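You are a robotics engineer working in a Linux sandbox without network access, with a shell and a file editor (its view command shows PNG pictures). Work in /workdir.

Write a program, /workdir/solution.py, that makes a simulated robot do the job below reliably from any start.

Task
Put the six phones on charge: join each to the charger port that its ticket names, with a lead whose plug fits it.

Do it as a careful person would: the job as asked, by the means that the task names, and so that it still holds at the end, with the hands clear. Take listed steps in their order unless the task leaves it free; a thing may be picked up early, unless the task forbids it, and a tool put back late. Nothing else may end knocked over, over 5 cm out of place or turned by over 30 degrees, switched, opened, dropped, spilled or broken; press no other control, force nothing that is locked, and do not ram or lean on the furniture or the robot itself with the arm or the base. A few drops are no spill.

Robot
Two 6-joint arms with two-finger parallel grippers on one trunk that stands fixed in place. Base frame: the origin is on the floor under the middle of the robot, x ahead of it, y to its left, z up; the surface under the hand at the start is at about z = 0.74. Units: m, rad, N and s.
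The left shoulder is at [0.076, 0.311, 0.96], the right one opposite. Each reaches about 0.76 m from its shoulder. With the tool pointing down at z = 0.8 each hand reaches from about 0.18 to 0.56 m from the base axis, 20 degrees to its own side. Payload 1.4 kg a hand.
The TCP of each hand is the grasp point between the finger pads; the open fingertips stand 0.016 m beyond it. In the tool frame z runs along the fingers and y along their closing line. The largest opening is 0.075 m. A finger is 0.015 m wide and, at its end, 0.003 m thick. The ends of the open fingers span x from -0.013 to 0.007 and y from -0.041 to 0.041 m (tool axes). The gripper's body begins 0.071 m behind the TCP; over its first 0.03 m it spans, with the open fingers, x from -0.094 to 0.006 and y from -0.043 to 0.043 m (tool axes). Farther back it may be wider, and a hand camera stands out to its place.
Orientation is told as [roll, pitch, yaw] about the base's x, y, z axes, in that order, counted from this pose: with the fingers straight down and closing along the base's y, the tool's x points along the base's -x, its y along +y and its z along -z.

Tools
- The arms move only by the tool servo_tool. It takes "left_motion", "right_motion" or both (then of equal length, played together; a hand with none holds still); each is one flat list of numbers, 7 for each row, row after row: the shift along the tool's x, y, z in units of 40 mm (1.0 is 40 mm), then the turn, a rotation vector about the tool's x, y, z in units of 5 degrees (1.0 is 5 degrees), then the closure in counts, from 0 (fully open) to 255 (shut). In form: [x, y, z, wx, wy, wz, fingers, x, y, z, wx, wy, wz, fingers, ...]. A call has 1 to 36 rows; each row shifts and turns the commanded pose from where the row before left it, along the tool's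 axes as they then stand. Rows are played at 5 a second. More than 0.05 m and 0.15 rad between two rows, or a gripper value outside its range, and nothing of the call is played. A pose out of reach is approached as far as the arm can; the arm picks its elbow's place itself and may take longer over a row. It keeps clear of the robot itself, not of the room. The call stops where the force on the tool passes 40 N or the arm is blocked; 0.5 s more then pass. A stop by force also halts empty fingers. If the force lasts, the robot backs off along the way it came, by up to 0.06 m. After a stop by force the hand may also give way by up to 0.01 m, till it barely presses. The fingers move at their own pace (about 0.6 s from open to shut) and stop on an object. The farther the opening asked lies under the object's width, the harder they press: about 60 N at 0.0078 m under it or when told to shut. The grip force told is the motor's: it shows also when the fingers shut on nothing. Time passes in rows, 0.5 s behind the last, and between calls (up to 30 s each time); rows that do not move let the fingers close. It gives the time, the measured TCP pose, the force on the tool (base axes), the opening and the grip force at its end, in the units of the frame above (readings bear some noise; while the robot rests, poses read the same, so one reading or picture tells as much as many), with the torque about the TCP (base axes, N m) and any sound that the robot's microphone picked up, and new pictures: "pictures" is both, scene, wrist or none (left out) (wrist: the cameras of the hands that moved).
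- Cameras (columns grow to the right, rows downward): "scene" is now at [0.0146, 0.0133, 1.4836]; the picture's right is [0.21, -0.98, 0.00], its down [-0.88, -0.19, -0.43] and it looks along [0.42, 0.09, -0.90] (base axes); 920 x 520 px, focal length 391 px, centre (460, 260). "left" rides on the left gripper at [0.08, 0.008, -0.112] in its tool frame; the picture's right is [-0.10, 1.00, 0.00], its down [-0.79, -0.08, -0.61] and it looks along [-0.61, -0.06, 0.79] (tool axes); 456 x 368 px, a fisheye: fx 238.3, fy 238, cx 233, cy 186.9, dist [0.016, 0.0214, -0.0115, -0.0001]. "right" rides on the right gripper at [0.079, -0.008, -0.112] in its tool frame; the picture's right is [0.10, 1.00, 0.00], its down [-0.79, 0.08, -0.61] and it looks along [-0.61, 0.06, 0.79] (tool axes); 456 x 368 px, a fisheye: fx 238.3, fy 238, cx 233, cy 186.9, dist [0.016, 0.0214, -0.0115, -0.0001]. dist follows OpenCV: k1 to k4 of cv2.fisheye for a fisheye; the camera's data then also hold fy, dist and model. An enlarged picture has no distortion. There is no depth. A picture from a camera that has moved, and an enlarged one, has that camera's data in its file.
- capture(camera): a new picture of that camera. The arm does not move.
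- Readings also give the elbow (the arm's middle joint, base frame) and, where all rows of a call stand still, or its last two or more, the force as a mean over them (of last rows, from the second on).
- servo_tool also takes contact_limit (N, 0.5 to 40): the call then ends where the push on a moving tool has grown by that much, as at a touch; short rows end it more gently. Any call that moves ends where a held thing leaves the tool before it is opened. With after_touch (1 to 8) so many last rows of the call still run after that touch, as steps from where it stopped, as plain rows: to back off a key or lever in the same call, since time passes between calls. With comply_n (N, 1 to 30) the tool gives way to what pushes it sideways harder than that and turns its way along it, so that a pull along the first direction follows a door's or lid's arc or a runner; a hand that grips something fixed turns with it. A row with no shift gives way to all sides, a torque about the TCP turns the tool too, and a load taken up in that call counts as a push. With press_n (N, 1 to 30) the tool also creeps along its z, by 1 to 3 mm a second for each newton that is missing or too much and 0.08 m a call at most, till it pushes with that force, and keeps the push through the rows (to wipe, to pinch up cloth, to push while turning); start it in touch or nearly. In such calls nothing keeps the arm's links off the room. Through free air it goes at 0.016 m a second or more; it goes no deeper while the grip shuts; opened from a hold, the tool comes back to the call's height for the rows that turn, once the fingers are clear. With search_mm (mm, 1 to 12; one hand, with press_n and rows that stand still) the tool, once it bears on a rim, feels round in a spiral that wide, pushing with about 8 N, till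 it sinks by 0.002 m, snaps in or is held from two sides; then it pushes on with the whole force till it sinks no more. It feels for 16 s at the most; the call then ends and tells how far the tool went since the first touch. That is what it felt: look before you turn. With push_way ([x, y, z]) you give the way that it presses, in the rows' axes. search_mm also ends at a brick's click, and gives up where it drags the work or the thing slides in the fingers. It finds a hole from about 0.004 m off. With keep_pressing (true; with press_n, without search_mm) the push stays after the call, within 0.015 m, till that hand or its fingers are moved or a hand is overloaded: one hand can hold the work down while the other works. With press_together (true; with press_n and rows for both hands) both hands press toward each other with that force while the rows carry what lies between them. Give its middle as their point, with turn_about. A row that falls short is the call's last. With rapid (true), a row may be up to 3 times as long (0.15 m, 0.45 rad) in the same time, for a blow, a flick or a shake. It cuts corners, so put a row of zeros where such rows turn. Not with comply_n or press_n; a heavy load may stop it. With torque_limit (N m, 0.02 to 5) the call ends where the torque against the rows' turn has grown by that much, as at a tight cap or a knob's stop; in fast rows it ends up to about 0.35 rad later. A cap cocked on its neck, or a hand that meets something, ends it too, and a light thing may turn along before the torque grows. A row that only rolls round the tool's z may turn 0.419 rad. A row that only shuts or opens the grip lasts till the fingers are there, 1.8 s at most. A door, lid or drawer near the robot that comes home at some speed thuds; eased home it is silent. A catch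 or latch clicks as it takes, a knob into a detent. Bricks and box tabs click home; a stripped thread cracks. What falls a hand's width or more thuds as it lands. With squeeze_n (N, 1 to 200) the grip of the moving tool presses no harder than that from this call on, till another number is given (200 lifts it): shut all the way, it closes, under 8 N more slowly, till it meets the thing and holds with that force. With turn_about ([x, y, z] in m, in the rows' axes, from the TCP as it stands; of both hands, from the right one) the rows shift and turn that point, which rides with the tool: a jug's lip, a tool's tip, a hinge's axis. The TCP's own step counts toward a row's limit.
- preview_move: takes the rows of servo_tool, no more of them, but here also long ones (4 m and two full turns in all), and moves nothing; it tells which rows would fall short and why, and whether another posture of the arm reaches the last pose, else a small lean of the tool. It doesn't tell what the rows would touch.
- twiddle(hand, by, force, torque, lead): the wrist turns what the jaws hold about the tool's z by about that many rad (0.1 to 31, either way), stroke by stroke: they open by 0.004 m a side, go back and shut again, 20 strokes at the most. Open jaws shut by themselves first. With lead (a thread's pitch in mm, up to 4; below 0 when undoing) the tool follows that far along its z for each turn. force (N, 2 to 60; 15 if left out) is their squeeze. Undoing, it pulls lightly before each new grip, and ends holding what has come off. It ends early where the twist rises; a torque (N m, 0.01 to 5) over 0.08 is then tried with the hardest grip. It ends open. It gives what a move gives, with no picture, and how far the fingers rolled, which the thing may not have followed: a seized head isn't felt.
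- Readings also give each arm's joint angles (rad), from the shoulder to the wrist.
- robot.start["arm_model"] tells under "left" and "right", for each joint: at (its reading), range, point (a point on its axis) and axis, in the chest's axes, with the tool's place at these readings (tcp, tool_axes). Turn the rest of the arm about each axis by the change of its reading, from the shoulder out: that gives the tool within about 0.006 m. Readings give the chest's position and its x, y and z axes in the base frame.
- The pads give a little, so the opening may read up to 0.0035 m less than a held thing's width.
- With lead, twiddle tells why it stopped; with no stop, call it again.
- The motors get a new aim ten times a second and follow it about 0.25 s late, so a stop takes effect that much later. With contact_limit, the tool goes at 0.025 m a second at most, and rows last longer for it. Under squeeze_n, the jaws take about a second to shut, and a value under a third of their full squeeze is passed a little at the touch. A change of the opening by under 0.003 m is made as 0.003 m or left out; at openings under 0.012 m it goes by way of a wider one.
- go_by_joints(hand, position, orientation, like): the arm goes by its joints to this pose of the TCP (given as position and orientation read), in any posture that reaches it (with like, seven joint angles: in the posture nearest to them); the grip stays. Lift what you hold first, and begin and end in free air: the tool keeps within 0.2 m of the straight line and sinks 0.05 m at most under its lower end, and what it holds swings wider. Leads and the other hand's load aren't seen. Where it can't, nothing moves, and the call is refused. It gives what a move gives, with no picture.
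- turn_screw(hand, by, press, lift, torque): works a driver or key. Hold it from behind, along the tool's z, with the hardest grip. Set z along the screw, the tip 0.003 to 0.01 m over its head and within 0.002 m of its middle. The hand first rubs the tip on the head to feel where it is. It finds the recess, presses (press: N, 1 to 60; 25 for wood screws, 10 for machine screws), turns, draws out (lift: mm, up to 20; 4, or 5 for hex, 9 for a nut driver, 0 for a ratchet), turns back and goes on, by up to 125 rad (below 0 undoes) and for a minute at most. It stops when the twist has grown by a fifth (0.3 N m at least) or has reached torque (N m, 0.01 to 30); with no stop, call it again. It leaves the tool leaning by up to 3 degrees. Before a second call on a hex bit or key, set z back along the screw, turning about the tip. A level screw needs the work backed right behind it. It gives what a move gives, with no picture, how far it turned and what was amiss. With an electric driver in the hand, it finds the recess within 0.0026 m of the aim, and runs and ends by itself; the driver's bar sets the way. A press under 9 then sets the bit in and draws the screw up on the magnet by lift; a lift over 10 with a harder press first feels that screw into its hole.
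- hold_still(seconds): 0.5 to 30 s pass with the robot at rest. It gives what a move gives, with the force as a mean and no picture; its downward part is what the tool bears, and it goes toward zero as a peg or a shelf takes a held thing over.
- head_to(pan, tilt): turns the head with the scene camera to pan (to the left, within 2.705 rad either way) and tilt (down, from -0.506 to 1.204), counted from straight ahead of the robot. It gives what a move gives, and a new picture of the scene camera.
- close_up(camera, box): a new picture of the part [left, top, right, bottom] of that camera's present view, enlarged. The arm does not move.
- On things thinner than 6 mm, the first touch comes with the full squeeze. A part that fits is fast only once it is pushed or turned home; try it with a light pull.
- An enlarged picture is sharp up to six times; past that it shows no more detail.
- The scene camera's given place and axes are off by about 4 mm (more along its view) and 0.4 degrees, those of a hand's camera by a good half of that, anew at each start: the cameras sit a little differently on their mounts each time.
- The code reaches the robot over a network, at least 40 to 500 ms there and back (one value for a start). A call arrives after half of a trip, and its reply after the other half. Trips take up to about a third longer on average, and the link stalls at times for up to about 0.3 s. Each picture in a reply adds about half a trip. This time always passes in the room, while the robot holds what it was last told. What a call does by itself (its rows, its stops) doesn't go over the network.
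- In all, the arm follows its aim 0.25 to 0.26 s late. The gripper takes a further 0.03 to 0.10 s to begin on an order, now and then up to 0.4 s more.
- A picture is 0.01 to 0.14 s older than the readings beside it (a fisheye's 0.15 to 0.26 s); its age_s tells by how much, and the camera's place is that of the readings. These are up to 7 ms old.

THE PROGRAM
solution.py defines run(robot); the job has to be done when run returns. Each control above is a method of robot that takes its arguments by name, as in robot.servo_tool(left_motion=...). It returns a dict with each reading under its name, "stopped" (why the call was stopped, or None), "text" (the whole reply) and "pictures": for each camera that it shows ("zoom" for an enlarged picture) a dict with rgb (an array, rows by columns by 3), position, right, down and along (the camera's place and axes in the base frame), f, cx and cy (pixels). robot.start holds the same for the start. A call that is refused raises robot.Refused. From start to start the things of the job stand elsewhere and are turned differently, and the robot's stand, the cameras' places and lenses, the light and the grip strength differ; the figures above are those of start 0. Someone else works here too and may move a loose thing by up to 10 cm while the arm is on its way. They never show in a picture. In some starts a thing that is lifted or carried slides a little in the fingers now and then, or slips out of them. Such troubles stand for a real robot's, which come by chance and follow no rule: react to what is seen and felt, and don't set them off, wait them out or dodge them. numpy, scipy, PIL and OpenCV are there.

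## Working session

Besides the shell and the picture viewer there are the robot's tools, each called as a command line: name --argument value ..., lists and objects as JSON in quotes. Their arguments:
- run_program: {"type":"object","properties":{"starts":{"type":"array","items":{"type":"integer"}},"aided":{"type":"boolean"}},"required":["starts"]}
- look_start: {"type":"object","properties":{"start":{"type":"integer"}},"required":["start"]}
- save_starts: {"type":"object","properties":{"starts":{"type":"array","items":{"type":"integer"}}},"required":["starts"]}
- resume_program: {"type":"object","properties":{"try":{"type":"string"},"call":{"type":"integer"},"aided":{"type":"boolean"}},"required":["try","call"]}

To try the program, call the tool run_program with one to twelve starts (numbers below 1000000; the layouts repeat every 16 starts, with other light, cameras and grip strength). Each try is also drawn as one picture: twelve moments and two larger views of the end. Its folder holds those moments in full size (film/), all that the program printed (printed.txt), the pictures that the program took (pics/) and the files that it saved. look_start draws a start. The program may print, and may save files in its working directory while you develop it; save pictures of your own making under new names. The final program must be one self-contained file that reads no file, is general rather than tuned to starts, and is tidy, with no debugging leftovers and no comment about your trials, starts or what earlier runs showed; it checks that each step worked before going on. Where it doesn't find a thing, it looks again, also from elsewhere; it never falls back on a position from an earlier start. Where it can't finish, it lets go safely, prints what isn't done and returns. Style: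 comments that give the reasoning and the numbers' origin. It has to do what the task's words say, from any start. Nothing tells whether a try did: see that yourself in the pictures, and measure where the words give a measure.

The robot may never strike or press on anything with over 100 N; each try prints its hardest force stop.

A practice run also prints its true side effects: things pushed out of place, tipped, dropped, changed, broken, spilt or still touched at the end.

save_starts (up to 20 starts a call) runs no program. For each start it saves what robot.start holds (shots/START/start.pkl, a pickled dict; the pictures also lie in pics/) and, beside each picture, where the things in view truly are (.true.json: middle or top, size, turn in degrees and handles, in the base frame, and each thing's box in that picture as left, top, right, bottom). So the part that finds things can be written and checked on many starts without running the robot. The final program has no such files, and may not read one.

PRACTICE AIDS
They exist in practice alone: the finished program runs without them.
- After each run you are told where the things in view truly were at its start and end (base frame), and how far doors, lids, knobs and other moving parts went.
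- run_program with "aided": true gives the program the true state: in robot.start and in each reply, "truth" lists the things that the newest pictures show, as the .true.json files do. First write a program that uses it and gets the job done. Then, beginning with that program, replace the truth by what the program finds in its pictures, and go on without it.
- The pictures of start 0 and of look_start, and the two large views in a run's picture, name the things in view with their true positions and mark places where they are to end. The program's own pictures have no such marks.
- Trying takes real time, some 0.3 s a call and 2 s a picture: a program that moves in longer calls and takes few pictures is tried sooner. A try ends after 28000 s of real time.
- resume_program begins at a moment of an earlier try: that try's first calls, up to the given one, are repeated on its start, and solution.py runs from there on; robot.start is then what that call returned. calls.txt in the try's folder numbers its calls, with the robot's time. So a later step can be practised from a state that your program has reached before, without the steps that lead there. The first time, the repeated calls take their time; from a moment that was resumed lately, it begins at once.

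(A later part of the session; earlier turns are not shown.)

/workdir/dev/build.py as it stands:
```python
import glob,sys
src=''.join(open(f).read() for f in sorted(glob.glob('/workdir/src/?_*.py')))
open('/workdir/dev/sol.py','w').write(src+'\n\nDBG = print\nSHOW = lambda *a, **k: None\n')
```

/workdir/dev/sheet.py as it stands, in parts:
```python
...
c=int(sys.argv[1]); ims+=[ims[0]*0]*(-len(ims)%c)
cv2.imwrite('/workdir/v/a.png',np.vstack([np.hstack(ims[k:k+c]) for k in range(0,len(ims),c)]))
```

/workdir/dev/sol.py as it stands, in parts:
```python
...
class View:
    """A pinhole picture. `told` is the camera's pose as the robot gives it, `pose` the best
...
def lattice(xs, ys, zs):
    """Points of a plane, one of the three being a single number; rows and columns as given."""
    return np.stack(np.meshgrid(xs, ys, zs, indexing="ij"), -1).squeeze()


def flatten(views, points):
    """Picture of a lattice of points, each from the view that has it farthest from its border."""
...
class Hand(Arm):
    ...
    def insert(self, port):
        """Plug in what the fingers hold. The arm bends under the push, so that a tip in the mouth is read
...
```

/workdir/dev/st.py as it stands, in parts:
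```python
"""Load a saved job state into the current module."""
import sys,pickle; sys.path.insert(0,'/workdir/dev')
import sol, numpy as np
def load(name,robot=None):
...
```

View /workdir/runs/053_start151/film.png

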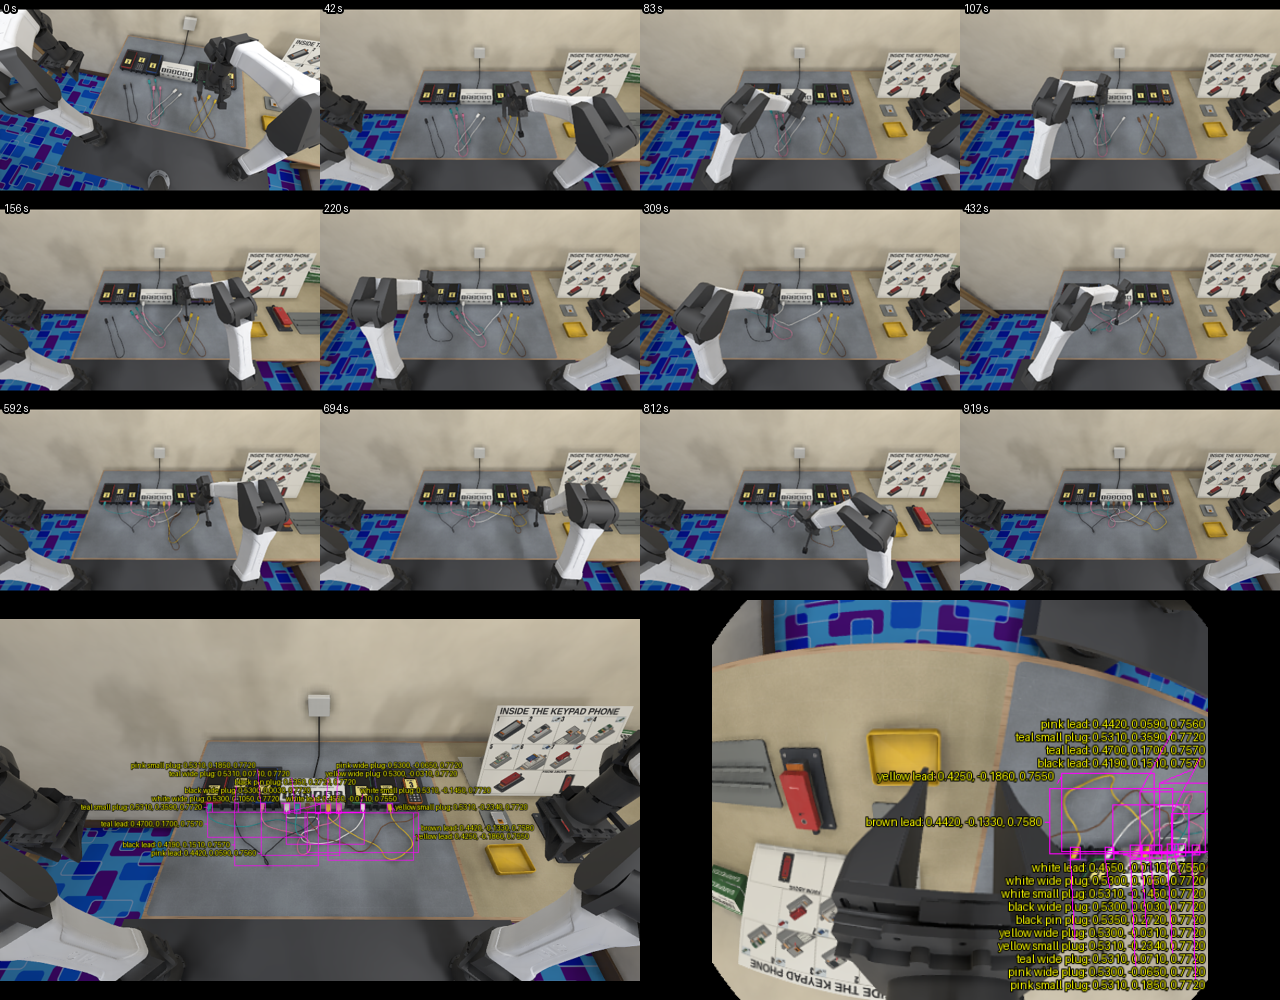

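```bash
cd /workdir && cat > dev/ends.py <<'EOF'
import sys,glob,cv2,json,numpy as np
sys.path.insert(0,'/workdir/dev')
import sol
# usage: ends.py RUN [from to]  -> v/a.png : the last head close-ups, rectified on the plane of the ports
ds=sorted(glob.glob(f'/workdir/runs/{sys.argv[1]}_start*'))
if len(sys.argv)>2: ds=ds[int(sys.argv[2]):int(sys.argv[3])]
ims=[]
for d in ds:
    fs=sorted(glob.glob(d+'/pics/*_zoom.png'),key=lambda f:int(f.split('/')[-1].split('_')[0]))[-4:]
    views=[]
    for f in fs:
        j=json.load(open(f[:-3]+'json')); j=j.get('camera',j); j['rgb']=cv2.imread(f); views.append(sol.View(j))
    im=sol.flatten(views,sol.lattice(np.arange(660,370,-.9),np.arange(420,-390,-.9),775)).astype(np.uint8)
    cv2.putText(im,d.split('start')[1],(5,im.shape[0]-8),0,.7,(0,255,255),2); ims.append(im)
ims+=[ims[0]*0]*(len(ims)%2)
cv2.imwrite('/workdir/v/a.png',np.vstack([np.hstack(ims[k:k+2]) for k in range(0,len(ims),2)]))
EOF
python3 dev/ends.py 053 && python3 -c "
import cv2; print(cv2.imread('v/a.png').shape)"
```

```text
(1938, 1800, 3)
```

View /workdir/v/a.png

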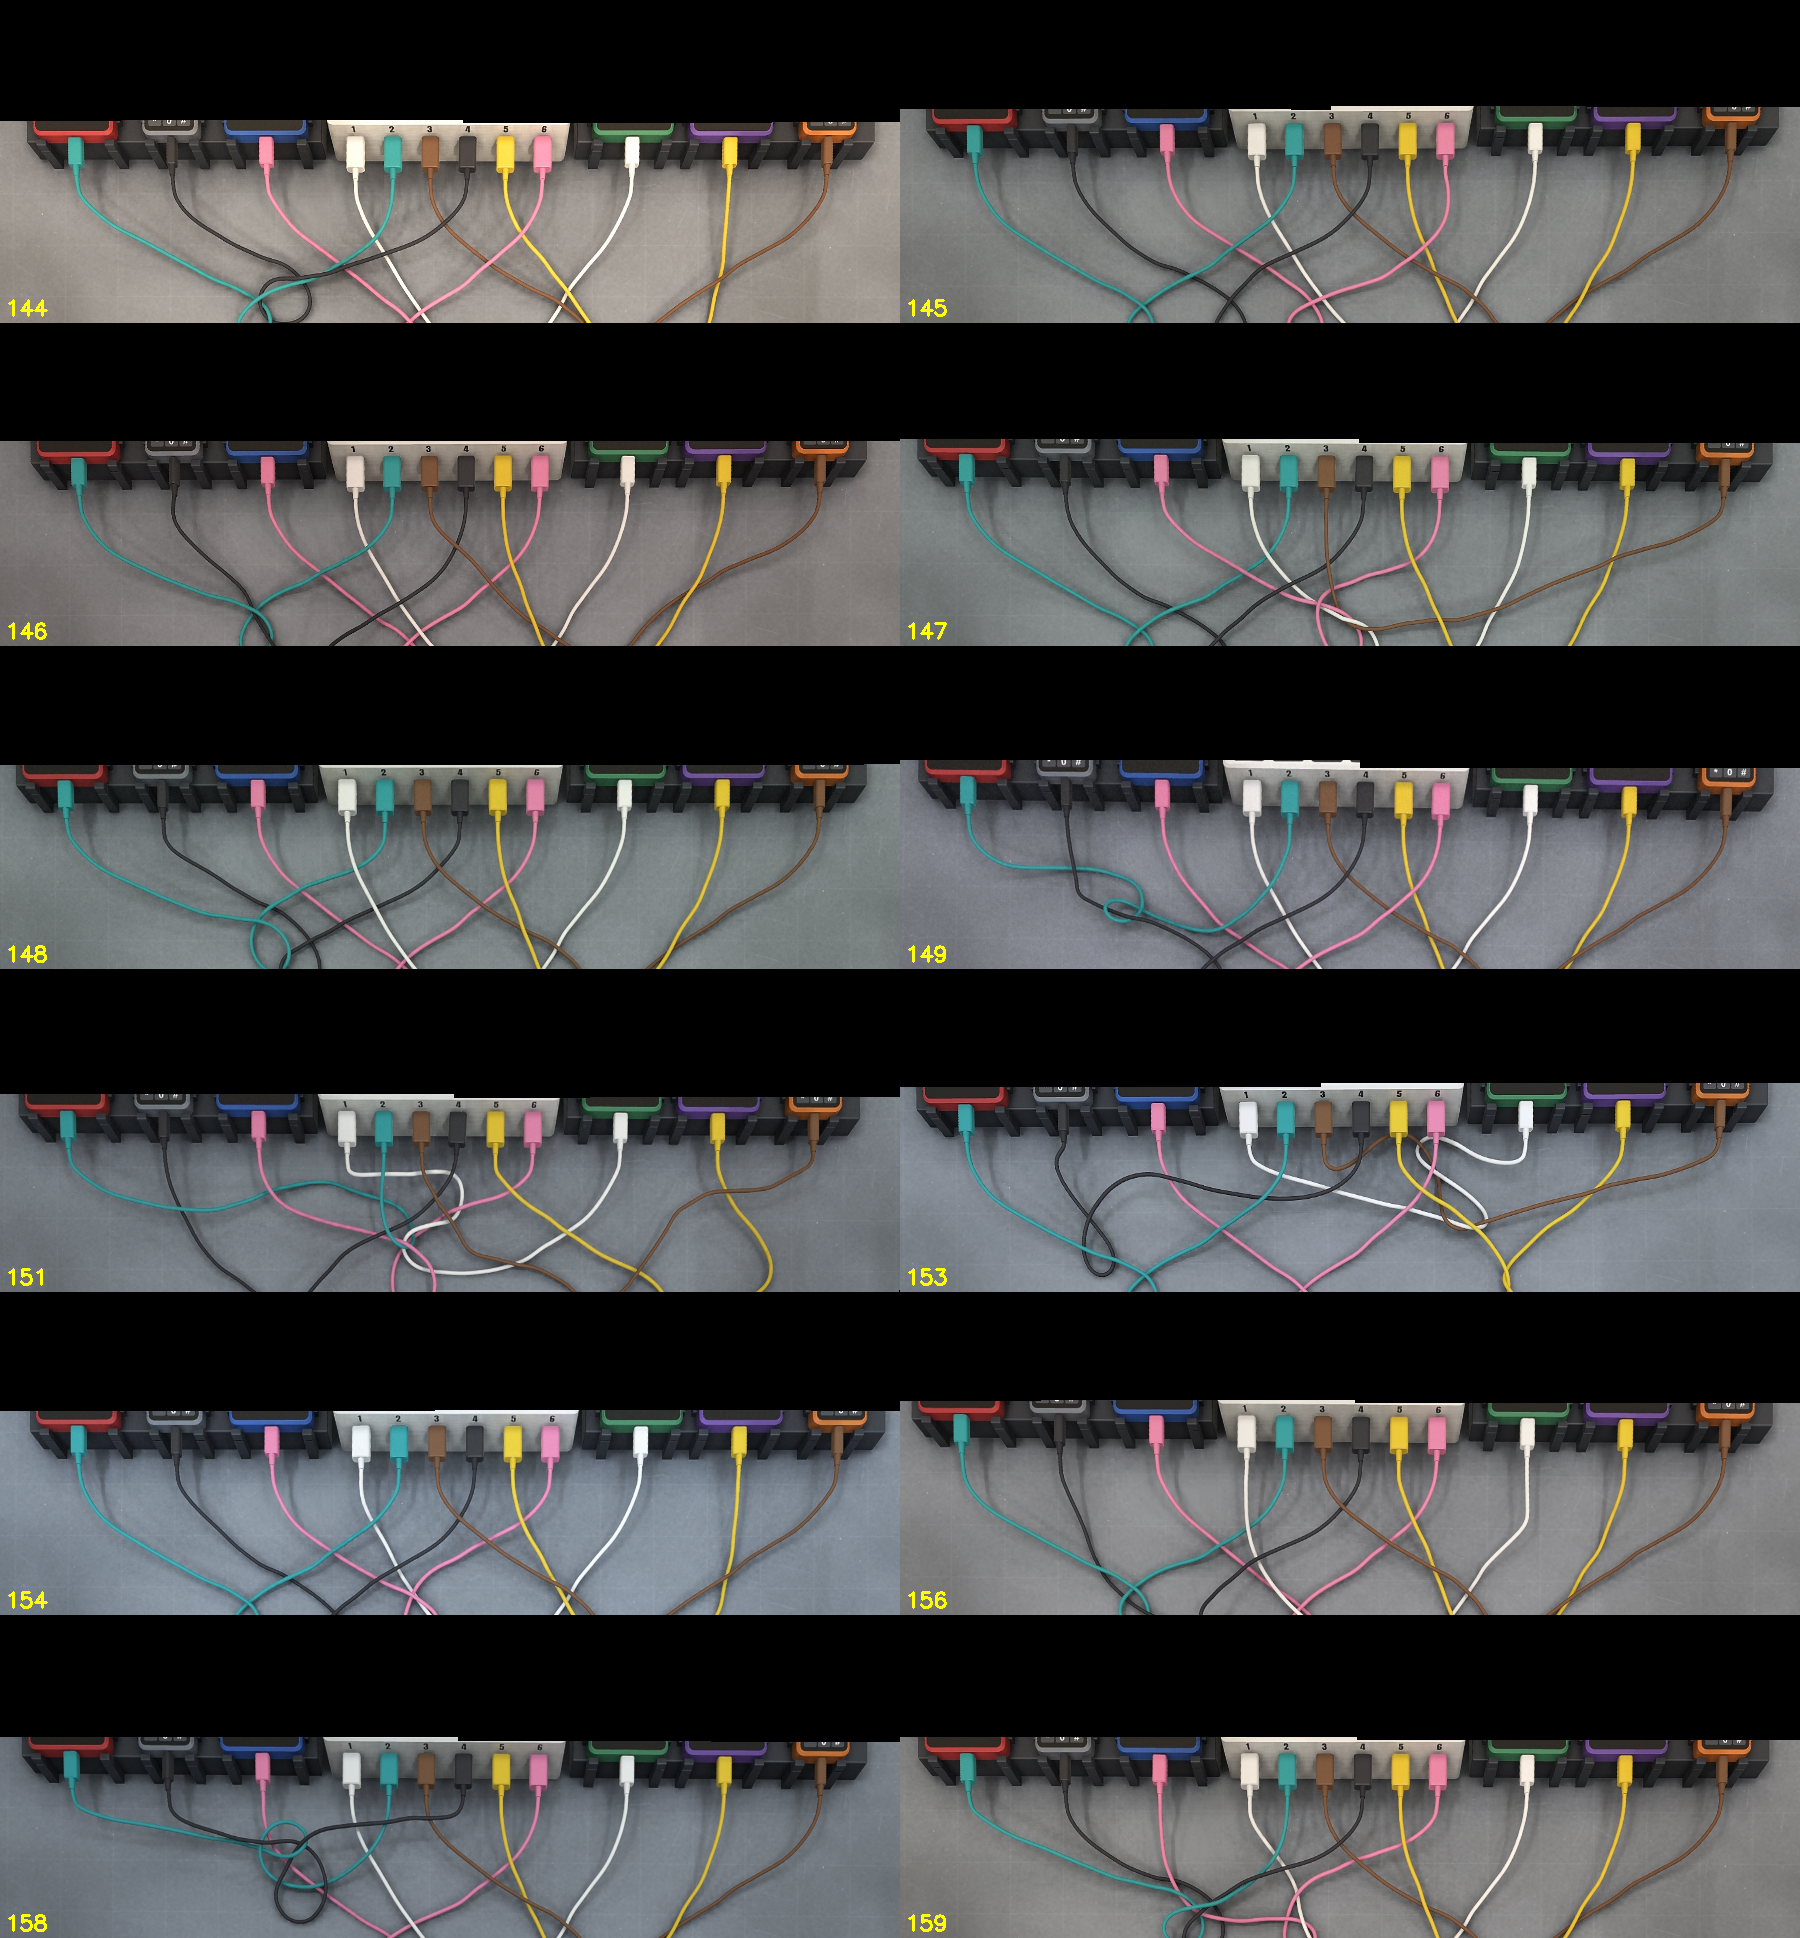

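```bash
cd /workdir && cat > dev/tick.py <<'EOF'
import sys,glob,cv2,json,numpy as np
sys.path.insert(0,'/workdir/dev')
import sol
ds=sorted(glob.glob(f'/workdir/runs/{sys.argv[1]}_start*'))
ims=[]
for d in ds:
    fs=sorted(glob.glob(d+'/pics/*_zoom.png'),key=lambda f:int(f.split('/')[-1].split('_')[0]))[:4]
    views=[]
    for f in fs:
        j=json.load(open(f[:-3]+'json')); j=j.get('camera',j); j['rgb']=cv2.imread(f)
        if j['position'][2]>1.3: views.append(sol.View(j))
    im=sol.flatten(views,sol.lattice(np.arange(670,535,-1.4),np.arange(440,-390,-1.4),780)).astype(np.uint8)
    cv2.putText(im,d.split('start')[1],(280,14),0,.5,(0,0,255),2); ims.append(im)
ims+=[ims[0]*0]*(len(ims)%2)
cv2.imwrite('/workdir/v/a.png',np.vstack([np.hstack(ims[k:k+2]) for k in range(0,len(ims),2)]))
EOF
python3 dev/tick.py 053
cat > dev/steps.py <<'EOF'
# usage: steps.py RUN : number of head looks (4 zooms in a row from the head camera) per try
import sys,glob,json
for d in sorted(glob.glob(f'/workdir/runs/{sys.argv[1]}_start*')):
    fs=sorted(glob.glob(d+'/pics/*_zoom.json'),key=lambda f:int(f.split('/')[-1].split('_')[0]))
    head=[json.load(open(f)) for f in fs]; head=[j.get('camera',j)['position'][2]>1.3 for j in head]
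    print(d.split('start')[1], sum(a and not b for a,b in zip(head,[False]+head))-2,end='; ')
EOF
python3 dev/steps.py 053
```

```text
144 12; 145 12; 146 12; 147 15; 148 12; 149 15; 151 17; 153 12; 154 12; 156 15; 158 12; 159 15; 
```

View /workdir/v/a.png

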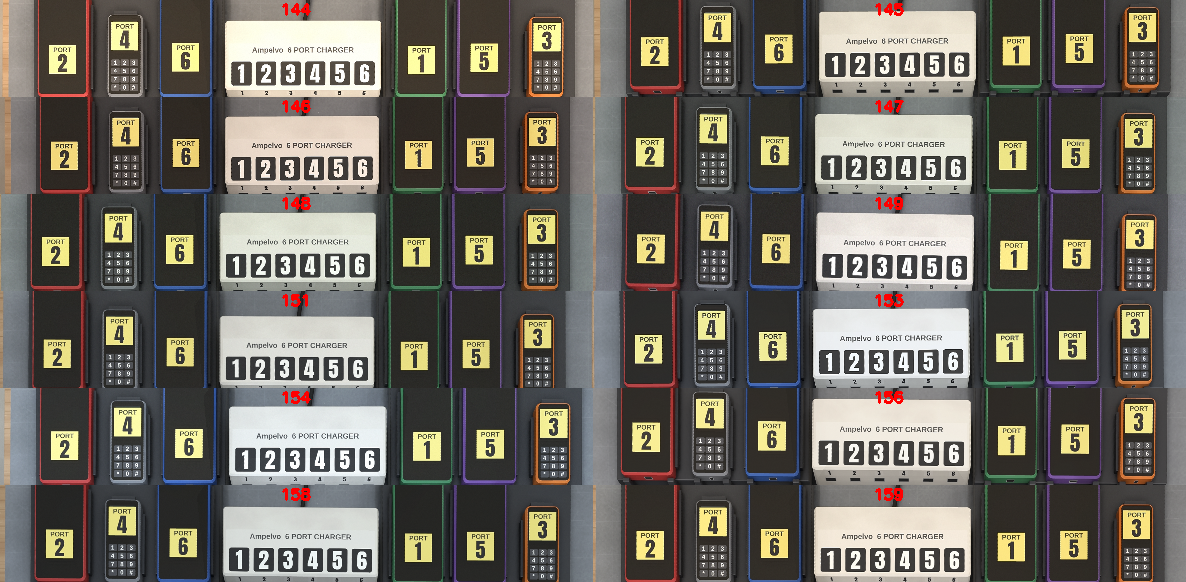

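```bash
cd /workdir && python3 dev/build.py && cp dev/wrapper.py solution.py && cat solution.py
```

```text
import sys,time; sys.path.insert(0,'/workdir/dev')
import sol
from rec import Rec
import dbg
def run(robot):
    robot=Rec(robot); dbg.install(robot,log=open('log.txt','w')); t0=time.time()
    sol.run(robot)
    print('T %.0f'%(time.time()-t0))
```

run_program --starts '[163,165,166,167,168,171,172,173,175,179,183,188]'

```text
start 163: the program ran to its end; ended at 785 s after 561 calls; force stops 0; side effects: none; picture: runs/054_start163/film.png
truly, at the start (base frame, m): white lead middle [0.354, 0.02, 0.744]; white wide plug middle [0.498, -0.008, 0.744], turned -109.0 degrees; white small plug middle [0.477, -0.046, 0.744], turned -106.0 degrees; black lead middle [0.358, 0.369, 0.742]; black wide plug middle [0.498, 0.394, 0.744], turned -88.0 degrees; black pin plug middle [0.504, 0.352, 0.744], turned -88.0 degrees; yellow lead middle [0.301, -0.305, 0.742]; yellow wide plug middle [0.407, -0.209, 0.744], turned -56.0 degrees; yellow small plug middle [0.431, -0.244, 0.744], turned -56.0 degrees; teal lead middle [0.331, 0.234, 0.742]; teal wide plug middle [0.469, 0.198, 0.744], turned -113.0 degrees; teal small plug middle [0.453, 0.159, 0.744], turned -113.0 degrees; pink lead middle [0.296, 0.034, 0.743]; pink wide plug middle [0.428, 0.087, 0.744], turned -77.0 degrees; pink small plug middle [0.44, 0.049, 0.744], turned -76.0 degrees; brown lead middle [0.261, -0.032, 0.742]
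truly, at the end (base frame, m): white lead middle [0.423, -0.021, 0.752]; white wide plug middle [0.531, 0.105, 0.772], turned -90.0 degrees; white small plug middle [0.531, -0.146, 0.772], turned -90.0 degrees; black lead middle [0.442, 0.15, 0.756]; black wide plug middle [0.53, 0.003, 0.772], turned -91.0 degrees; black pin plug middle [0.535, 0.272, 0.772], turned -90.0 degrees; yellow lead middle [0.4, -0.135, 0.751]; yellow wide plug middle [0.53, -0.031, 0.772], turned -89.0 degrees; yellow small plug middle [0.531, -0.234, 0.772], turned -90.0 degrees; teal lead middle [0.436, 0.209, 0.753]; teal wide plug middle [0.531, 0.071, 0.772], turned -90.0 degrees; teal small plug middle [0.531, 0.36, 0.771], turned -89.0 degrees; pink lead middle [0.444, 0.012, 0.755]; pink wide plug middle [0.53, -0.065, 0.772], turned -90.0 degrees; pink small plug middle [0.532, 0.186, 0.772], turned -90.0 degrees; brown lead middle [0.435, -0.138, 0.755]
T 556

start 165: the program ran to its end; ended at 753 s after 542 calls; force stops 0; side effects: none; picture: runs/054_start165/film.png
truly, at the start (base frame, m): white lead middle [0.296, 0.008, 0.742]; white wide plug middle [0.438, 0.022, 0.744], turned -93.0 degrees; white small plug middle [0.437, -0.02, 0.744], turned -93.0 degrees; black lead middle [0.298, 0.276, 0.742]; black wide plug middle [0.416, 0.358, 0.744], turned -65.0 degrees; black pin plug middle [0.438, 0.322, 0.744], turned -63.0 degrees; yellow lead middle [0.318, -0.215, 0.743]; yellow wide plug middle [0.454, -0.248, 0.744], turned -109.0 degrees; yellow small plug middle [0.445, -0.29, 0.744], turned -114.0 degrees; teal lead middle [0.377, 0.253, 0.743]; teal wide plug middle [0.517, 0.234, 0.744], turned -103.0 degrees; teal small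 plug middle [0.509, 0.193, 0.744], turned -108.0 degrees; pink lead middle [0.333, 0.159, 0.742]; pink wide plug middle [0.474, 0.131, 0.744], turned -110.0 degrees; pink small plug middle [0.46, 0.091, 0.744], turned -110.0 degrees; brown lead middle [0.278, -0.153, 0.742]
truly, at the end (base frame, m): white lead middle [0.407, -0.02, 0.751]; white wide plug middle [0.531, 0.105, 0.772], turned -90.0 degrees; white small plug middle [0.532, -0.146, 0.772], turned -90.0 degrees; black lead middle [0.428, 0.144, 0.756]; black wide plug middle [0.53, 0.003, 0.772], turned -90.0 degrees; black pin plug middle [0.535, 0.272, 0.772], turned -90.0 degrees; yellow lead middle [0.4, -0.131, 0.751]; yellow wide plug middle [0.531, -0.031, 0.772], turned -90.0 degrees; yellow small plug middle [0.532, -0.234, 0.772], turned -90.0 degrees; teal lead middle [0.454, 0.21, 0.754]; teal wide plug middle [0.531, 0.071, 0.772], turned -90.0 degrees; teal small plug middle [0.531, 0.36, 0.772], turned -90.0 degrees; pink lead middle [0.421, 0.062, 0.753]; pink wide plug middle [0.53, -0.065, 0.772], turned -90.0 degrees; pink small plug middle [0.531, 0.186, 0.772], turned -90.0 degrees; brown lead middle [0.43, -0.143, 0.755]
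T 490

start 166: the program ran to its end; ended at 937 s after 592 calls; force stops 0; side effects: none; picture: runs/054_start166/film.png
truly, at the start (base frame, m): white lead middle [0.354, -0.001, 0.743]; white wide plug middle [0.491, -0.037, 0.744], turned -112.0 degrees; white small plug middle [0.478, -0.077, 0.744], turned -113.0 degrees; black lead middle [0.359, 0.327, 0.742]; black wide plug middle [0.495, 0.371, 0.744], turned -80.0 degrees; black pin plug middle [0.507, 0.33, 0.744], turned -80.0 degrees; yellow lead middle [0.278, -0.307, 0.742]; yellow wide plug middle [0.396, -0.226, 0.744], turned -64.0 degrees; yellow small plug middle [0.415, -0.263, 0.744], turned -64.0 degrees; teal lead middle [0.362, 0.175, 0.742]; teal wide plug middle [0.488, 0.185, 0.744], turned -66.0 degrees; teal small plug middle [0.506, 0.147, 0.744], turned -67.0 degrees; pink lead middle [0.332, 0.044, 0.743]; pink wide plug middle [0.45, 0.126, 0.744], turned -66.0 degrees; pink small plug middle [0.468, 0.088, 0.744], turned -64.0 degrees; brown lead middle [0.324, -0.142, 0.742]
truly, at the end (base frame, m): white lead middle [0.434, -0.011, 0.753]; white wide plug middle [0.531, 0.105, 0.772], turned -90.0 degrees; white small plug middle [0.531, -0.146, 0.772], turned -90.0 degrees; black lead middle [0.422, 0.135, 0.755]; black wide plug middle [0.53, 0.003, 0.772], turned -90.0 degrees; black pin plug middle [0.535, 0.272, 0.772], turned -90.0 degrees; yellow lead middle [0.399, -0.133, 0.752]; yellow wide plug middle [0.531, -0.031, 0.772], turned -90.0 degrees; yellow small plug middle [0.531, -0.234, 0.772], turned -90.0 degrees; teal lead middle [0.455, 0.198, 0.759]; teal wide plug middle [0.531, 0.071, 0.772], turned -90.0 degrees; teal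 small plug middle [0.531, 0.359, 0.772], turned -89.0 degrees; pink lead middle [0.437, 0.056, 0.756]; pink wide plug middle [0.53, -0.065, 0.772], turned -91.0 degrees; pink small plug middle [0.531, 0.186, 0.771], turned -89.0 degrees; brown lead middle [0.429, -0.143, 0.754]
T 581

start 167: the program ran to its end; ended at 2417 s after 1769 calls; force stops 0; side effects: none; picture: runs/054_start167/film.png
truly, at the start (base frame, m): white lead middle [0.324, 0.064, 0.744]; white wide plug middle [0.455, 0.006, 0.744], turned -122.0 degrees; white small plug middle [0.433, -0.029, 0.744], turned -123.0 degrees; black lead middle [0.297, 0.249, 0.742]; black wide plug middle [0.414, 0.332, 0.744], turned -63.0 degrees; black pin plug middle [0.437, 0.297, 0.744], turned -63.0 degrees; yellow lead middle [0.317, -0.173, 0.743]; yellow wide plug middle [0.458, -0.207, 0.744], turned -112.0 degrees; yellow small plug middle [0.437, -0.247, 0.744], turned -108.0 degrees; teal lead middle [0.367, 0.109, 0.743]; teal wide plug middle [0.487, 0.187, 0.744], turned -67.0 degrees; teal small plug middle [0.505, 0.15, 0.744], turned -67.0 degrees; pink lead middle [0.311, 0.1, 0.745]; pink wide plug middle [0.447, 0.146, 0.744], turned -79.0 degrees; pink small plug middle [0.454, 0.104, 0.744], turned -78.0 degrees; brown lead middle [0.304, -0.196, 0.743]
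truly, at the end (base frame, m): white lead middle [0.43, 0.028, 0.75]; white wide plug middle [0.53, 0.105, 0.772], turned -91.0 degrees; white small plug middle [0.531, -0.145, 0.772], turned -92.0 degrees; black lead middle [0.426, 0.141, 0.75]; black wide plug middle [0.53, 0.003, 0.771], turned -90.0 degrees; black pin plug middle [0.535, 0.272, 0.772], turned -89.0 degrees; yellow lead middle [0.356, -0.108, 0.761]; yellow wide plug middle [0.53, -0.032, 0.772], turned -88.0 degrees; yellow small plug middle [0.42, -0.194, 0.754], turned 35.0 degrees; teal lead middle [0.444, 0.202, 0.755]; teal wide plug middle [0.531, 0.071, 0.772], turned -90.0 degrees; teal small plug middle [0.531, 0.36, 0.772], turned -89.0 degrees; pink lead middle [0.452, 0.098, 0.753]; pink wide plug middle [0.53, -0.065, 0.772], turned -90.0 degrees; pink small plug middle [0.531, 0.186, 0.772], turned -90.0 degrees; brown lead middle [0.461, -0.145, 0.762]
Not done: phone 5 from the left is not joined to charger port 5 (the yellow small plug is on its side or has slipped).
T 1582

start 168: the program ran to its end; ended at 730 s after 506 calls; force stops 0; side effects: none; picture: runs/054_start168/film.png
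truly, at the start (base frame, m): white lead middle [0.333, -0.013, 0.742]; white wide plug middle [0.473, 0.021, 0.744], turned -86.0 degrees; white small plug middle [0.476, -0.021, 0.744], turned -86.0 degrees; black lead middle [0.343, 0.351, 0.742]; black wide plug middle [0.483, 0.379, 0.744], turned -87.0 degrees; black pin plug middle [0.49, 0.337, 0.744], turned -87.0 degrees; yellow lead middle [0.378, -0.304, 0.742]; yellow wide plug middle [0.505, -0.237, 0.744], turned -71.0 degrees; yellow small plug middle [0.519, -0.277, 0.744], turned -71.0 degrees; teal lead middle [0.326, 0.212, 0.742]; teal wide plug middle [0.462, 0.256, 0.744], turned -81.0 degrees; teal small plug middle [0.47, 0.214, 0.744], turned -81.0 degrees; pink lead middle [0.332, 0.063, 0.742]; pink wide plug middle [0.463, 0.12, 0.744], turned -73.0 degrees; pink small plug middle [0.474, 0.079, 0.744], turned -71.0 degrees; brown lead middle [0.29, -0.102, 0.742]
truly, at the end (base frame, m): white lead middle [0.406, -0.023, 0.751]; white wide plug middle [0.531, 0.105, 0.772], turned -90.0 degrees; white small plug middle [0.531, -0.146, 0.772], turned -90.0 degrees; black lead middle [0.413, 0.152, 0.758]; black wide plug middle [0.531, 0.003, 0.772], turned -90.0 degrees; black pin plug middle [0.535, 0.272, 0.772], turned -90.0 degrees; yellow lead middle [0.399, -0.134, 0.752]; yellow wide plug middle [0.53, -0.031, 0.772], turned -90.0 degrees; yellow small plug middle [0.531, -0.234, 0.772], turned -90.0 degrees; teal lead middle [0.434, 0.212, 0.757]; teal wide plug middle [0.531, 0.071, 0.772], turned -90.0 degrees; teal small plug middle [0.531, 0.36, 0.772], turned -90.0 degrees; pink lead middle [0.422, 0.061, 0.754]; pink wide plug middle [0.53, -0.065, 0.772], turned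 -90.0 degrees; pink small plug middle [0.531, 0.186, 0.772], turned -90.0 degrees; brown lead middle [0.43, -0.142, 0.754]
T 452

start 171: the program ran to its end; ended at 671 s after 486 calls; force stops 0; side effects: none; picture: runs/054_start171/film.png
truly, at the start (base frame, m): white lead middle [0.324, -0.053, 0.742]; white wide plug middle [0.461, -0.001, 0.744], turned -79.0 degrees; white small plug middle [0.463, -0.041, 0.744], turned -81.0 degrees; black lead middle [0.351, 0.432, 0.742]; black wide plug middle [0.476, 0.364, 0.744], turned -127.0 degrees; black pin plug middle [0.455, 0.327, 0.744], turned -127.0 degrees; yellow lead middle [0.374, -0.27, 0.742]; yellow wide plug middle [0.505, -0.212, 0.744], turned -74.0 degrees; yellow small plug middle [0.517, -0.252, 0.744], turned -74.0 degrees; teal lead middle [0.298, 0.17, 0.742]; teal wide plug middle [0.433, 0.217, 0.744], turned -79.0 degrees; teal small plug middle [0.442, 0.176, 0.744], turned -79.0 degrees; pink lead middle [0.384, 0.128, 0.742]; pink wide plug middle [0.517, 0.176, 0.744], turned -116.0 degrees; pink small plug middle [0.499, 0.138, 0.744], turned -116.0 degrees; brown lead middle [0.308, -0.093, 0.744]
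truly, at the end (base frame, m): white lead middle [0.419, -0.052, 0.753]; white wide plug middle [0.53, 0.105, 0.772], turned -90.0 degrees; white small plug middle [0.531, -0.146, 0.772], turned -90.0 degrees; black lead middle [0.442, 0.149, 0.756]; black wide plug middle [0.53, 0.003, 0.772], turned -91.0 degrees; black pin plug middle [0.535, 0.272, 0.772], turned -90.0 degrees; yellow lead middle [0.428, -0.175, 0.753]; yellow wide plug middle [0.531, -0.031, 0.772], turned -90.0 degrees; yellow small plug middle [0.532, -0.234, 0.772], turned -90.0 degrees; teal lead middle [0.436, 0.208, 0.755]; teal wide plug middle [0.53, 0.071, 0.772], turned -90.0 degrees; teal small plug middle [0.532, 0.36, 0.772], turned -90.0 degrees; pink lead middle [0.432, 0.054, 0.753]; pink wide plug middle [0.53, -0.065, 0.772], turned -91.0 degrees; pink small plug middle [0.531, 0.186, 0.772], turned -90.0 degrees; brown lead middle [0.431, -0.138, 0.754]
T 429

start 172: the program ran to its end; ended at 871 s after 569 calls; force stops 0; side effects: none; picture: runs/054_start172/film.png
truly, at the start (base frame, m): white lead middle [0.379, -0.156, 0.743]; white wide plug middle [0.505, -0.099, 0.744], turned -72.0 degrees; white small plug middle [0.519, -0.139, 0.744], turned -72.0 degrees; black lead middle [0.33, 0.277, 0.742]; black wide plug middle [0.461, 0.33, 0.744], turned -77.0 degrees; black pin plug middle [0.478, 0.292, 0.744], turned -76.0 degrees; yellow lead middle [0.368, -0.276, 0.742]; yellow wide plug middle [0.487, -0.196, 0.744], turned -65.0 degrees; yellow small plug middle [0.506, -0.234, 0.744], turned -65.0 degrees; teal lead middle [0.335, 0.224, 0.743]; teal wide plug middle [0.477, 0.209, 0.744], turned -104.0 degrees; teal small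 plug middle [0.468, 0.168, 0.744], turned -105.0 degrees; pink lead middle [0.344, 0.103, 0.742]; pink wide plug middle [0.486, 0.116, 0.744], turned -93.0 degrees; pink small plug middle [0.485, 0.074, 0.744], turned -93.0 degrees; brown lead middle [0.293, -0.069, 0.742]
truly, at the end (base frame, m): white lead middle [0.406, -0.018, 0.753]; white wide plug middle [0.53, 0.105, 0.772], turned -90.0 degrees; white small plug middle [0.531, -0.146, 0.772], turned -90.0 degrees; black lead middle [0.42, 0.149, 0.757]; black wide plug middle [0.53, 0.003, 0.772], turned -91.0 degrees; black pin plug middle [0.535, 0.272, 0.772], turned -90.0 degrees; yellow lead middle [0.402, -0.137, 0.751]; yellow wide plug middle [0.531, -0.031, 0.772], turned -90.0 degrees; yellow small plug middle [0.531, -0.234, 0.771], turned -90.0 degrees; teal lead middle [0.435, 0.216, 0.755]; teal wide plug middle [0.53, 0.071, 0.772], turned -90.0 degrees; teal small plug middle [0.531, 0.36, 0.772], turned -90.0 degrees; pink lead middle [0.423, 0.06, 0.751]; pink wide plug middle [0.53, -0.065, 0.772], turned -91.0 degrees; pink small plug middle [0.532, 0.186, 0.772], turned -90.0 degrees; brown lead middle [0.429, -0.144, 0.756]
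T 534

start 173: the program ran to its end; ended at 980 s after 613 calls; force stops 1, the hardest at 56 N; side effects: none; picture: runs/054_start173/film.png
truly, at the start (base frame, m): white lead middle [0.296, -0.05, 0.742]; white wide plug middle [0.435, -0.016, 0.744], turned -85.0 degrees; white small plug middle [0.439, -0.058, 0.744], turned -85.0 degrees; black lead middle [0.276, 0.336, 0.742]; black wide plug middle [0.409, 0.284, 0.744], turned -120.0 degrees; black pin plug middle [0.392, 0.245, 0.744], turned -120.0 degrees; yellow lead middle [0.376, -0.353, 0.742]; yellow wide plug middle [0.502, -0.285, 0.744], turned -71.0 degrees; yellow small plug middle [0.517, -0.325, 0.744], turned -71.0 degrees; teal lead middle [0.377, 0.2, 0.742]; teal wide plug middle [0.512, 0.248, 0.744], turned -79.0 degrees; teal small plug middle [0.52, 0.206, 0.744], turned -79.0 degrees; pink lead middle [0.319, 0.078, 0.742]; pink wide plug middle [0.462, 0.069, 0.744], turned -102.0 degrees; pink small plug middle [0.454, 0.028, 0.744], turned -102.0 degrees; brown lead middle [0.388, -0.228, 0.742]
truly, at the end (base frame, m): white lead middle [0.406, -0.018, 0.753]; white wide plug middle [0.531, 0.105, 0.772], turned -90.0 degrees; white small plug middle [0.531, -0.146, 0.772], turned -90.0 degrees; black lead middle [0.426, 0.135, 0.755]; black wide plug middle [0.53, 0.003, 0.772], turned -90.0 degrees; black pin plug middle [0.535, 0.272, 0.772], turned -90.0 degrees; yellow lead middle [0.423, -0.141, 0.755]; yellow wide plug middle [0.53, -0.031, 0.772], turned -90.0 degrees; yellow small plug middle [0.531, -0.233, 0.772], turned -91.0 degrees; teal lead middle [0.434, 0.214, 0.753]; teal wide plug middle [0.531, 0.071, 0.772], turned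 -90.0 degrees; teal small plug middle [0.531, 0.36, 0.772], turned -90.0 degrees; pink lead middle [0.425, 0.06, 0.75]; pink wide plug middle [0.53, -0.065, 0.772], turned -90.0 degrees; pink small plug middle [0.531, 0.186, 0.772], turned -90.0 degrees; brown lead middle [0.431, -0.143, 0.756]
T 600

start 175: the program ran to its end; ended at 1218 s after 778 calls; force stops 0; side effects: none; picture: runs/054_start175/film.png
truly, at the start (base frame, m): white lead middle [0.301, 0.007, 0.743]; white wide plug middle [0.446, 0.004, 0.744], turned -97.0 degrees; white small plug middle [0.435, -0.032, 0.744], turned -90.0 degrees; black lead middle [0.355, 0.33, 0.742]; black wide plug middle [0.498, 0.341, 0.744], turned -94.0 degrees; black pin plug middle [0.499, 0.298, 0.744], turned -94.0 degrees; yellow lead middle [0.295, -0.348, 0.742]; yellow wide plug middle [0.401, -0.251, 0.744], turned -56.0 degrees; yellow small plug middle [0.425, -0.286, 0.744], turned -56.0 degrees; teal lead middle [0.313, 0.243, 0.742]; teal wide plug middle [0.456, 0.228, 0.744], turned -104.0 degrees; teal small plug middle [0.446, 0.187, 0.744], turned -105.0 degrees; pink lead middle [0.312, 0.041, 0.742]; pink wide plug middle [0.445, 0.104, 0.744], turned -67.0 degrees; pink small plug middle [0.45, 0.06, 0.744], turned -69.0 degrees; brown lead middle [0.308, -0.181, 0.742]
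truly, at the end (base frame, m): white lead middle [0.421, -0.015, 0.75]; white wide plug middle [0.53, 0.105, 0.772], turned -90.0 degrees; white small plug middle [0.531, -0.146, 0.772], turned -90.0 degrees; black lead middle [0.423, 0.134, 0.755]; black wide plug middle [0.53, 0.003, 0.772], turned -91.0 degrees; black pin plug middle [0.535, 0.272, 0.772], turned -90.0 degrees; yellow lead middle [0.399, -0.13, 0.752]; yellow wide plug middle [0.53, -0.031, 0.772], turned -90.0 degrees; yellow small plug middle [0.531, -0.234, 0.771], turned -90.0 degrees; teal lead middle [0.471, 0.214, 0.759]; teal wide plug middle [0.53, 0.071, 0.772], turned -92.0 degrees; teal small plug middle [0.531, 0.359, 0.772], turned -90.0 degrees; pink lead middle [0.433, 0.063, 0.752]; pink wide plug middle [0.53, -0.065, 0.772], turned -90.0 degrees; pink small plug middle [0.531, 0.185, 0.772], turned -89.0 degrees; brown lead middle [0.43, -0.142, 0.753]
T 767

start 179: the program ran to its end; ended at 1570 s after 882 calls; force stops 0; side effects: none; picture: runs/054_start179/film.png
truly, at the start (base frame, m): white lead middle [0.354, 0.02, 0.744]; white wide plug middle [0.498, -0.008, 0.744], turned -109.0 degrees; white small plug middle [0.477, -0.046, 0.744], turned -106.0 degrees; black lead middle [0.357, 0.369, 0.742]; black wide plug middle [0.498, 0.394, 0.744], turned -88.0 degrees; black pin plug middle [0.504, 0.352, 0.744], turned -88.0 degrees; yellow lead middle [0.301, -0.305, 0.742]; yellow wide plug middle [0.407, -0.209, 0.744], turned -56.0 degrees; yellow small plug middle [0.431, -0.243, 0.744], turned -56.0 degrees; teal lead middle [0.331, 0.235, 0.742]; teal wide plug middle [0.469, 0.198, 0.744], turned -113.0 degrees; teal small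 plug middle [0.453, 0.159, 0.744], turned -113.0 degrees; pink lead middle [0.296, 0.034, 0.743]; pink wide plug middle [0.428, 0.087, 0.744], turned -77.0 degrees; pink small plug middle [0.44, 0.049, 0.744], turned -76.0 degrees; brown lead middle [0.261, -0.032, 0.742]
truly, at the end (base frame, m): white lead middle [0.438, 0.017, 0.756]; white wide plug middle [0.529, 0.104, 0.772], turned -84.0 degrees; white small plug middle [0.531, -0.145, 0.772], turned -91.0 degrees; black lead middle [0.429, 0.14, 0.752]; black wide plug middle [0.53, 0.003, 0.772], turned -91.0 degrees; black pin plug middle [0.535, 0.272, 0.772], turned -90.0 degrees; yellow lead middle [0.399, -0.131, 0.751]; yellow wide plug middle [0.53, -0.031, 0.772], turned -90.0 degrees; yellow small plug middle [0.531, -0.234, 0.772], turned -90.0 degrees; teal lead middle [0.435, 0.216, 0.752]; teal wide plug middle [0.53, 0.071, 0.772], turned -90.0 degrees; teal small plug middle [0.531, 0.36, 0.772], turned -89.0 degrees; pink lead middle [0.443, 0.05, 0.761]; pink wide plug middle [0.53, -0.065, 0.772], turned -90.0 degrees; pink small plug middle [0.531, 0.187, 0.772], turned -92.0 degrees; brown lead middle [0.443, -0.117, 0.756]
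T 986

start 183: the program ran to its end; ended at 1094 s after 624 calls; force stops 0; side effects: none; picture: runs/054_start183/film.png
truly, at the start (base frame, m): white lead middle [0.324, 0.064, 0.744]; white wide plug middle [0.455, 0.006, 0.744], turned -122.0 degrees; white small plug middle [0.433, -0.029, 0.744], turned -123.0 degrees; black lead middle [0.297, 0.249, 0.742]; black wide plug middle [0.414, 0.332, 0.744], turned -63.0 degrees; black pin plug middle [0.437, 0.297, 0.744], turned -63.0 degrees; yellow lead middle [0.317, -0.173, 0.743]; yellow wide plug middle [0.458, -0.207, 0.744], turned -112.0 degrees; yellow small plug middle [0.437, -0.247, 0.744], turned -108.0 degrees; teal lead middle [0.367, 0.109, 0.743]; teal wide plug middle [0.487, 0.187, 0.744], turned -67.0 degrees; teal small plug middle [0.505, 0.15, 0.744], turned -67.0 degrees; pink lead middle [0.311, 0.1, 0.745]; pink wide plug middle [0.447, 0.146, 0.744], turned -79.0 degrees; pink small plug middle [0.454, 0.104, 0.744], turned -78.0 degrees; brown lead middle [0.304, -0.196, 0.743]
truly, at the end (base frame, m): white lead middle [0.419, -0.049, 0.75]; white wide plug middle [0.53, 0.105, 0.772], turned -92.0 degrees; white small plug middle [0.531, -0.146, 0.772], turned -91.0 degrees; black lead middle [0.423, 0.133, 0.753]; black wide plug middle [0.531, 0.003, 0.772], turned -90.0 degrees; black pin plug middle [0.535, 0.272, 0.772], turned -90.0 degrees; yellow lead middle [0.405, -0.149, 0.758]; yellow wide plug middle [0.53, -0.031, 0.772], turned -90.0 degrees; yellow small plug middle [0.531, -0.234, 0.772], turned -90.0 degrees; teal lead middle [0.461, 0.172, 0.759]; teal wide plug middle [0.53, 0.071, 0.772], turned -90.0 degrees; teal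 small plug middle [0.531, 0.36, 0.772], turned -89.0 degrees; pink lead middle [0.443, 0.051, 0.757]; pink wide plug middle [0.53, -0.065, 0.772], turned -90.0 degrees; pink small plug middle [0.531, 0.186, 0.772], turned -90.0 degrees; brown lead middle [0.45, -0.132, 0.76]
T 669

start 188: the program ran to its end; ended at 1008 s after 591 calls; force stops 0; side effects: none; picture: runs/054_start188/film.png
truly, at the start (base frame, m): white lead middle [0.38, -0.156, 0.743]; white wide plug middle [0.505, -0.099, 0.744], turned -72.0 degrees; white small plug middle [0.519, -0.139, 0.744], turned -72.0 degrees; black lead middle [0.33, 0.277, 0.742]; black wide plug middle [0.461, 0.33, 0.744], turned -77.0 degrees; black pin plug middle [0.478, 0.292, 0.744], turned -76.0 degrees; yellow lead middle [0.368, -0.276, 0.742]; yellow wide plug middle [0.487, -0.196, 0.744], turned -65.0 degrees; yellow small plug middle [0.506, -0.234, 0.744], turned -65.0 degrees; teal lead middle [0.335, 0.224, 0.743]; teal wide plug middle [0.477, 0.209, 0.744], turned -104.0 degrees; teal small plug middle [0.468, 0.168, 0.744], turned -105.0 degrees; pink lead middle [0.344, 0.103, 0.742]; pink wide plug middle [0.486, 0.116, 0.744], turned -93.0 degrees; pink small plug middle [0.485, 0.074, 0.744], turned -93.0 degrees; brown lead middle [0.293, -0.069, 0.742]
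truly, at the end (base frame, m): white lead middle [0.406, -0.017, 0.753]; white wide plug middle [0.531, 0.105, 0.772], turned -90.0 degrees; white small plug middle [0.531, -0.146, 0.772], turned -93.0 degrees; black lead middle [0.419, 0.15, 0.758]; black wide plug middle [0.531, 0.003, 0.772], turned -90.0 degrees; black pin plug middle [0.535, 0.272, 0.772], turned -90.0 degrees; yellow lead middle [0.401, -0.13, 0.751]; yellow wide plug middle [0.531, -0.031, 0.772], turned -90.0 degrees; yellow small plug middle [0.532, -0.233, 0.772], turned -90.0 degrees; teal lead middle [0.434, 0.216, 0.755]; teal wide plug middle [0.53, 0.071, 0.772], turned -90.0 degrees; teal small plug middle [0.532, 0.36, 0.772], turned -90.0 degrees; pink lead middle [0.424, 0.06, 0.751]; pink wide plug middle [0.53, -0.065, 0.772], turned -91.0 degrees; pink small plug middle [0.531, 0.186, 0.772], turned -90.0 degrees; brown lead middle [0.43, -0.143, 0.756]
T 580
```

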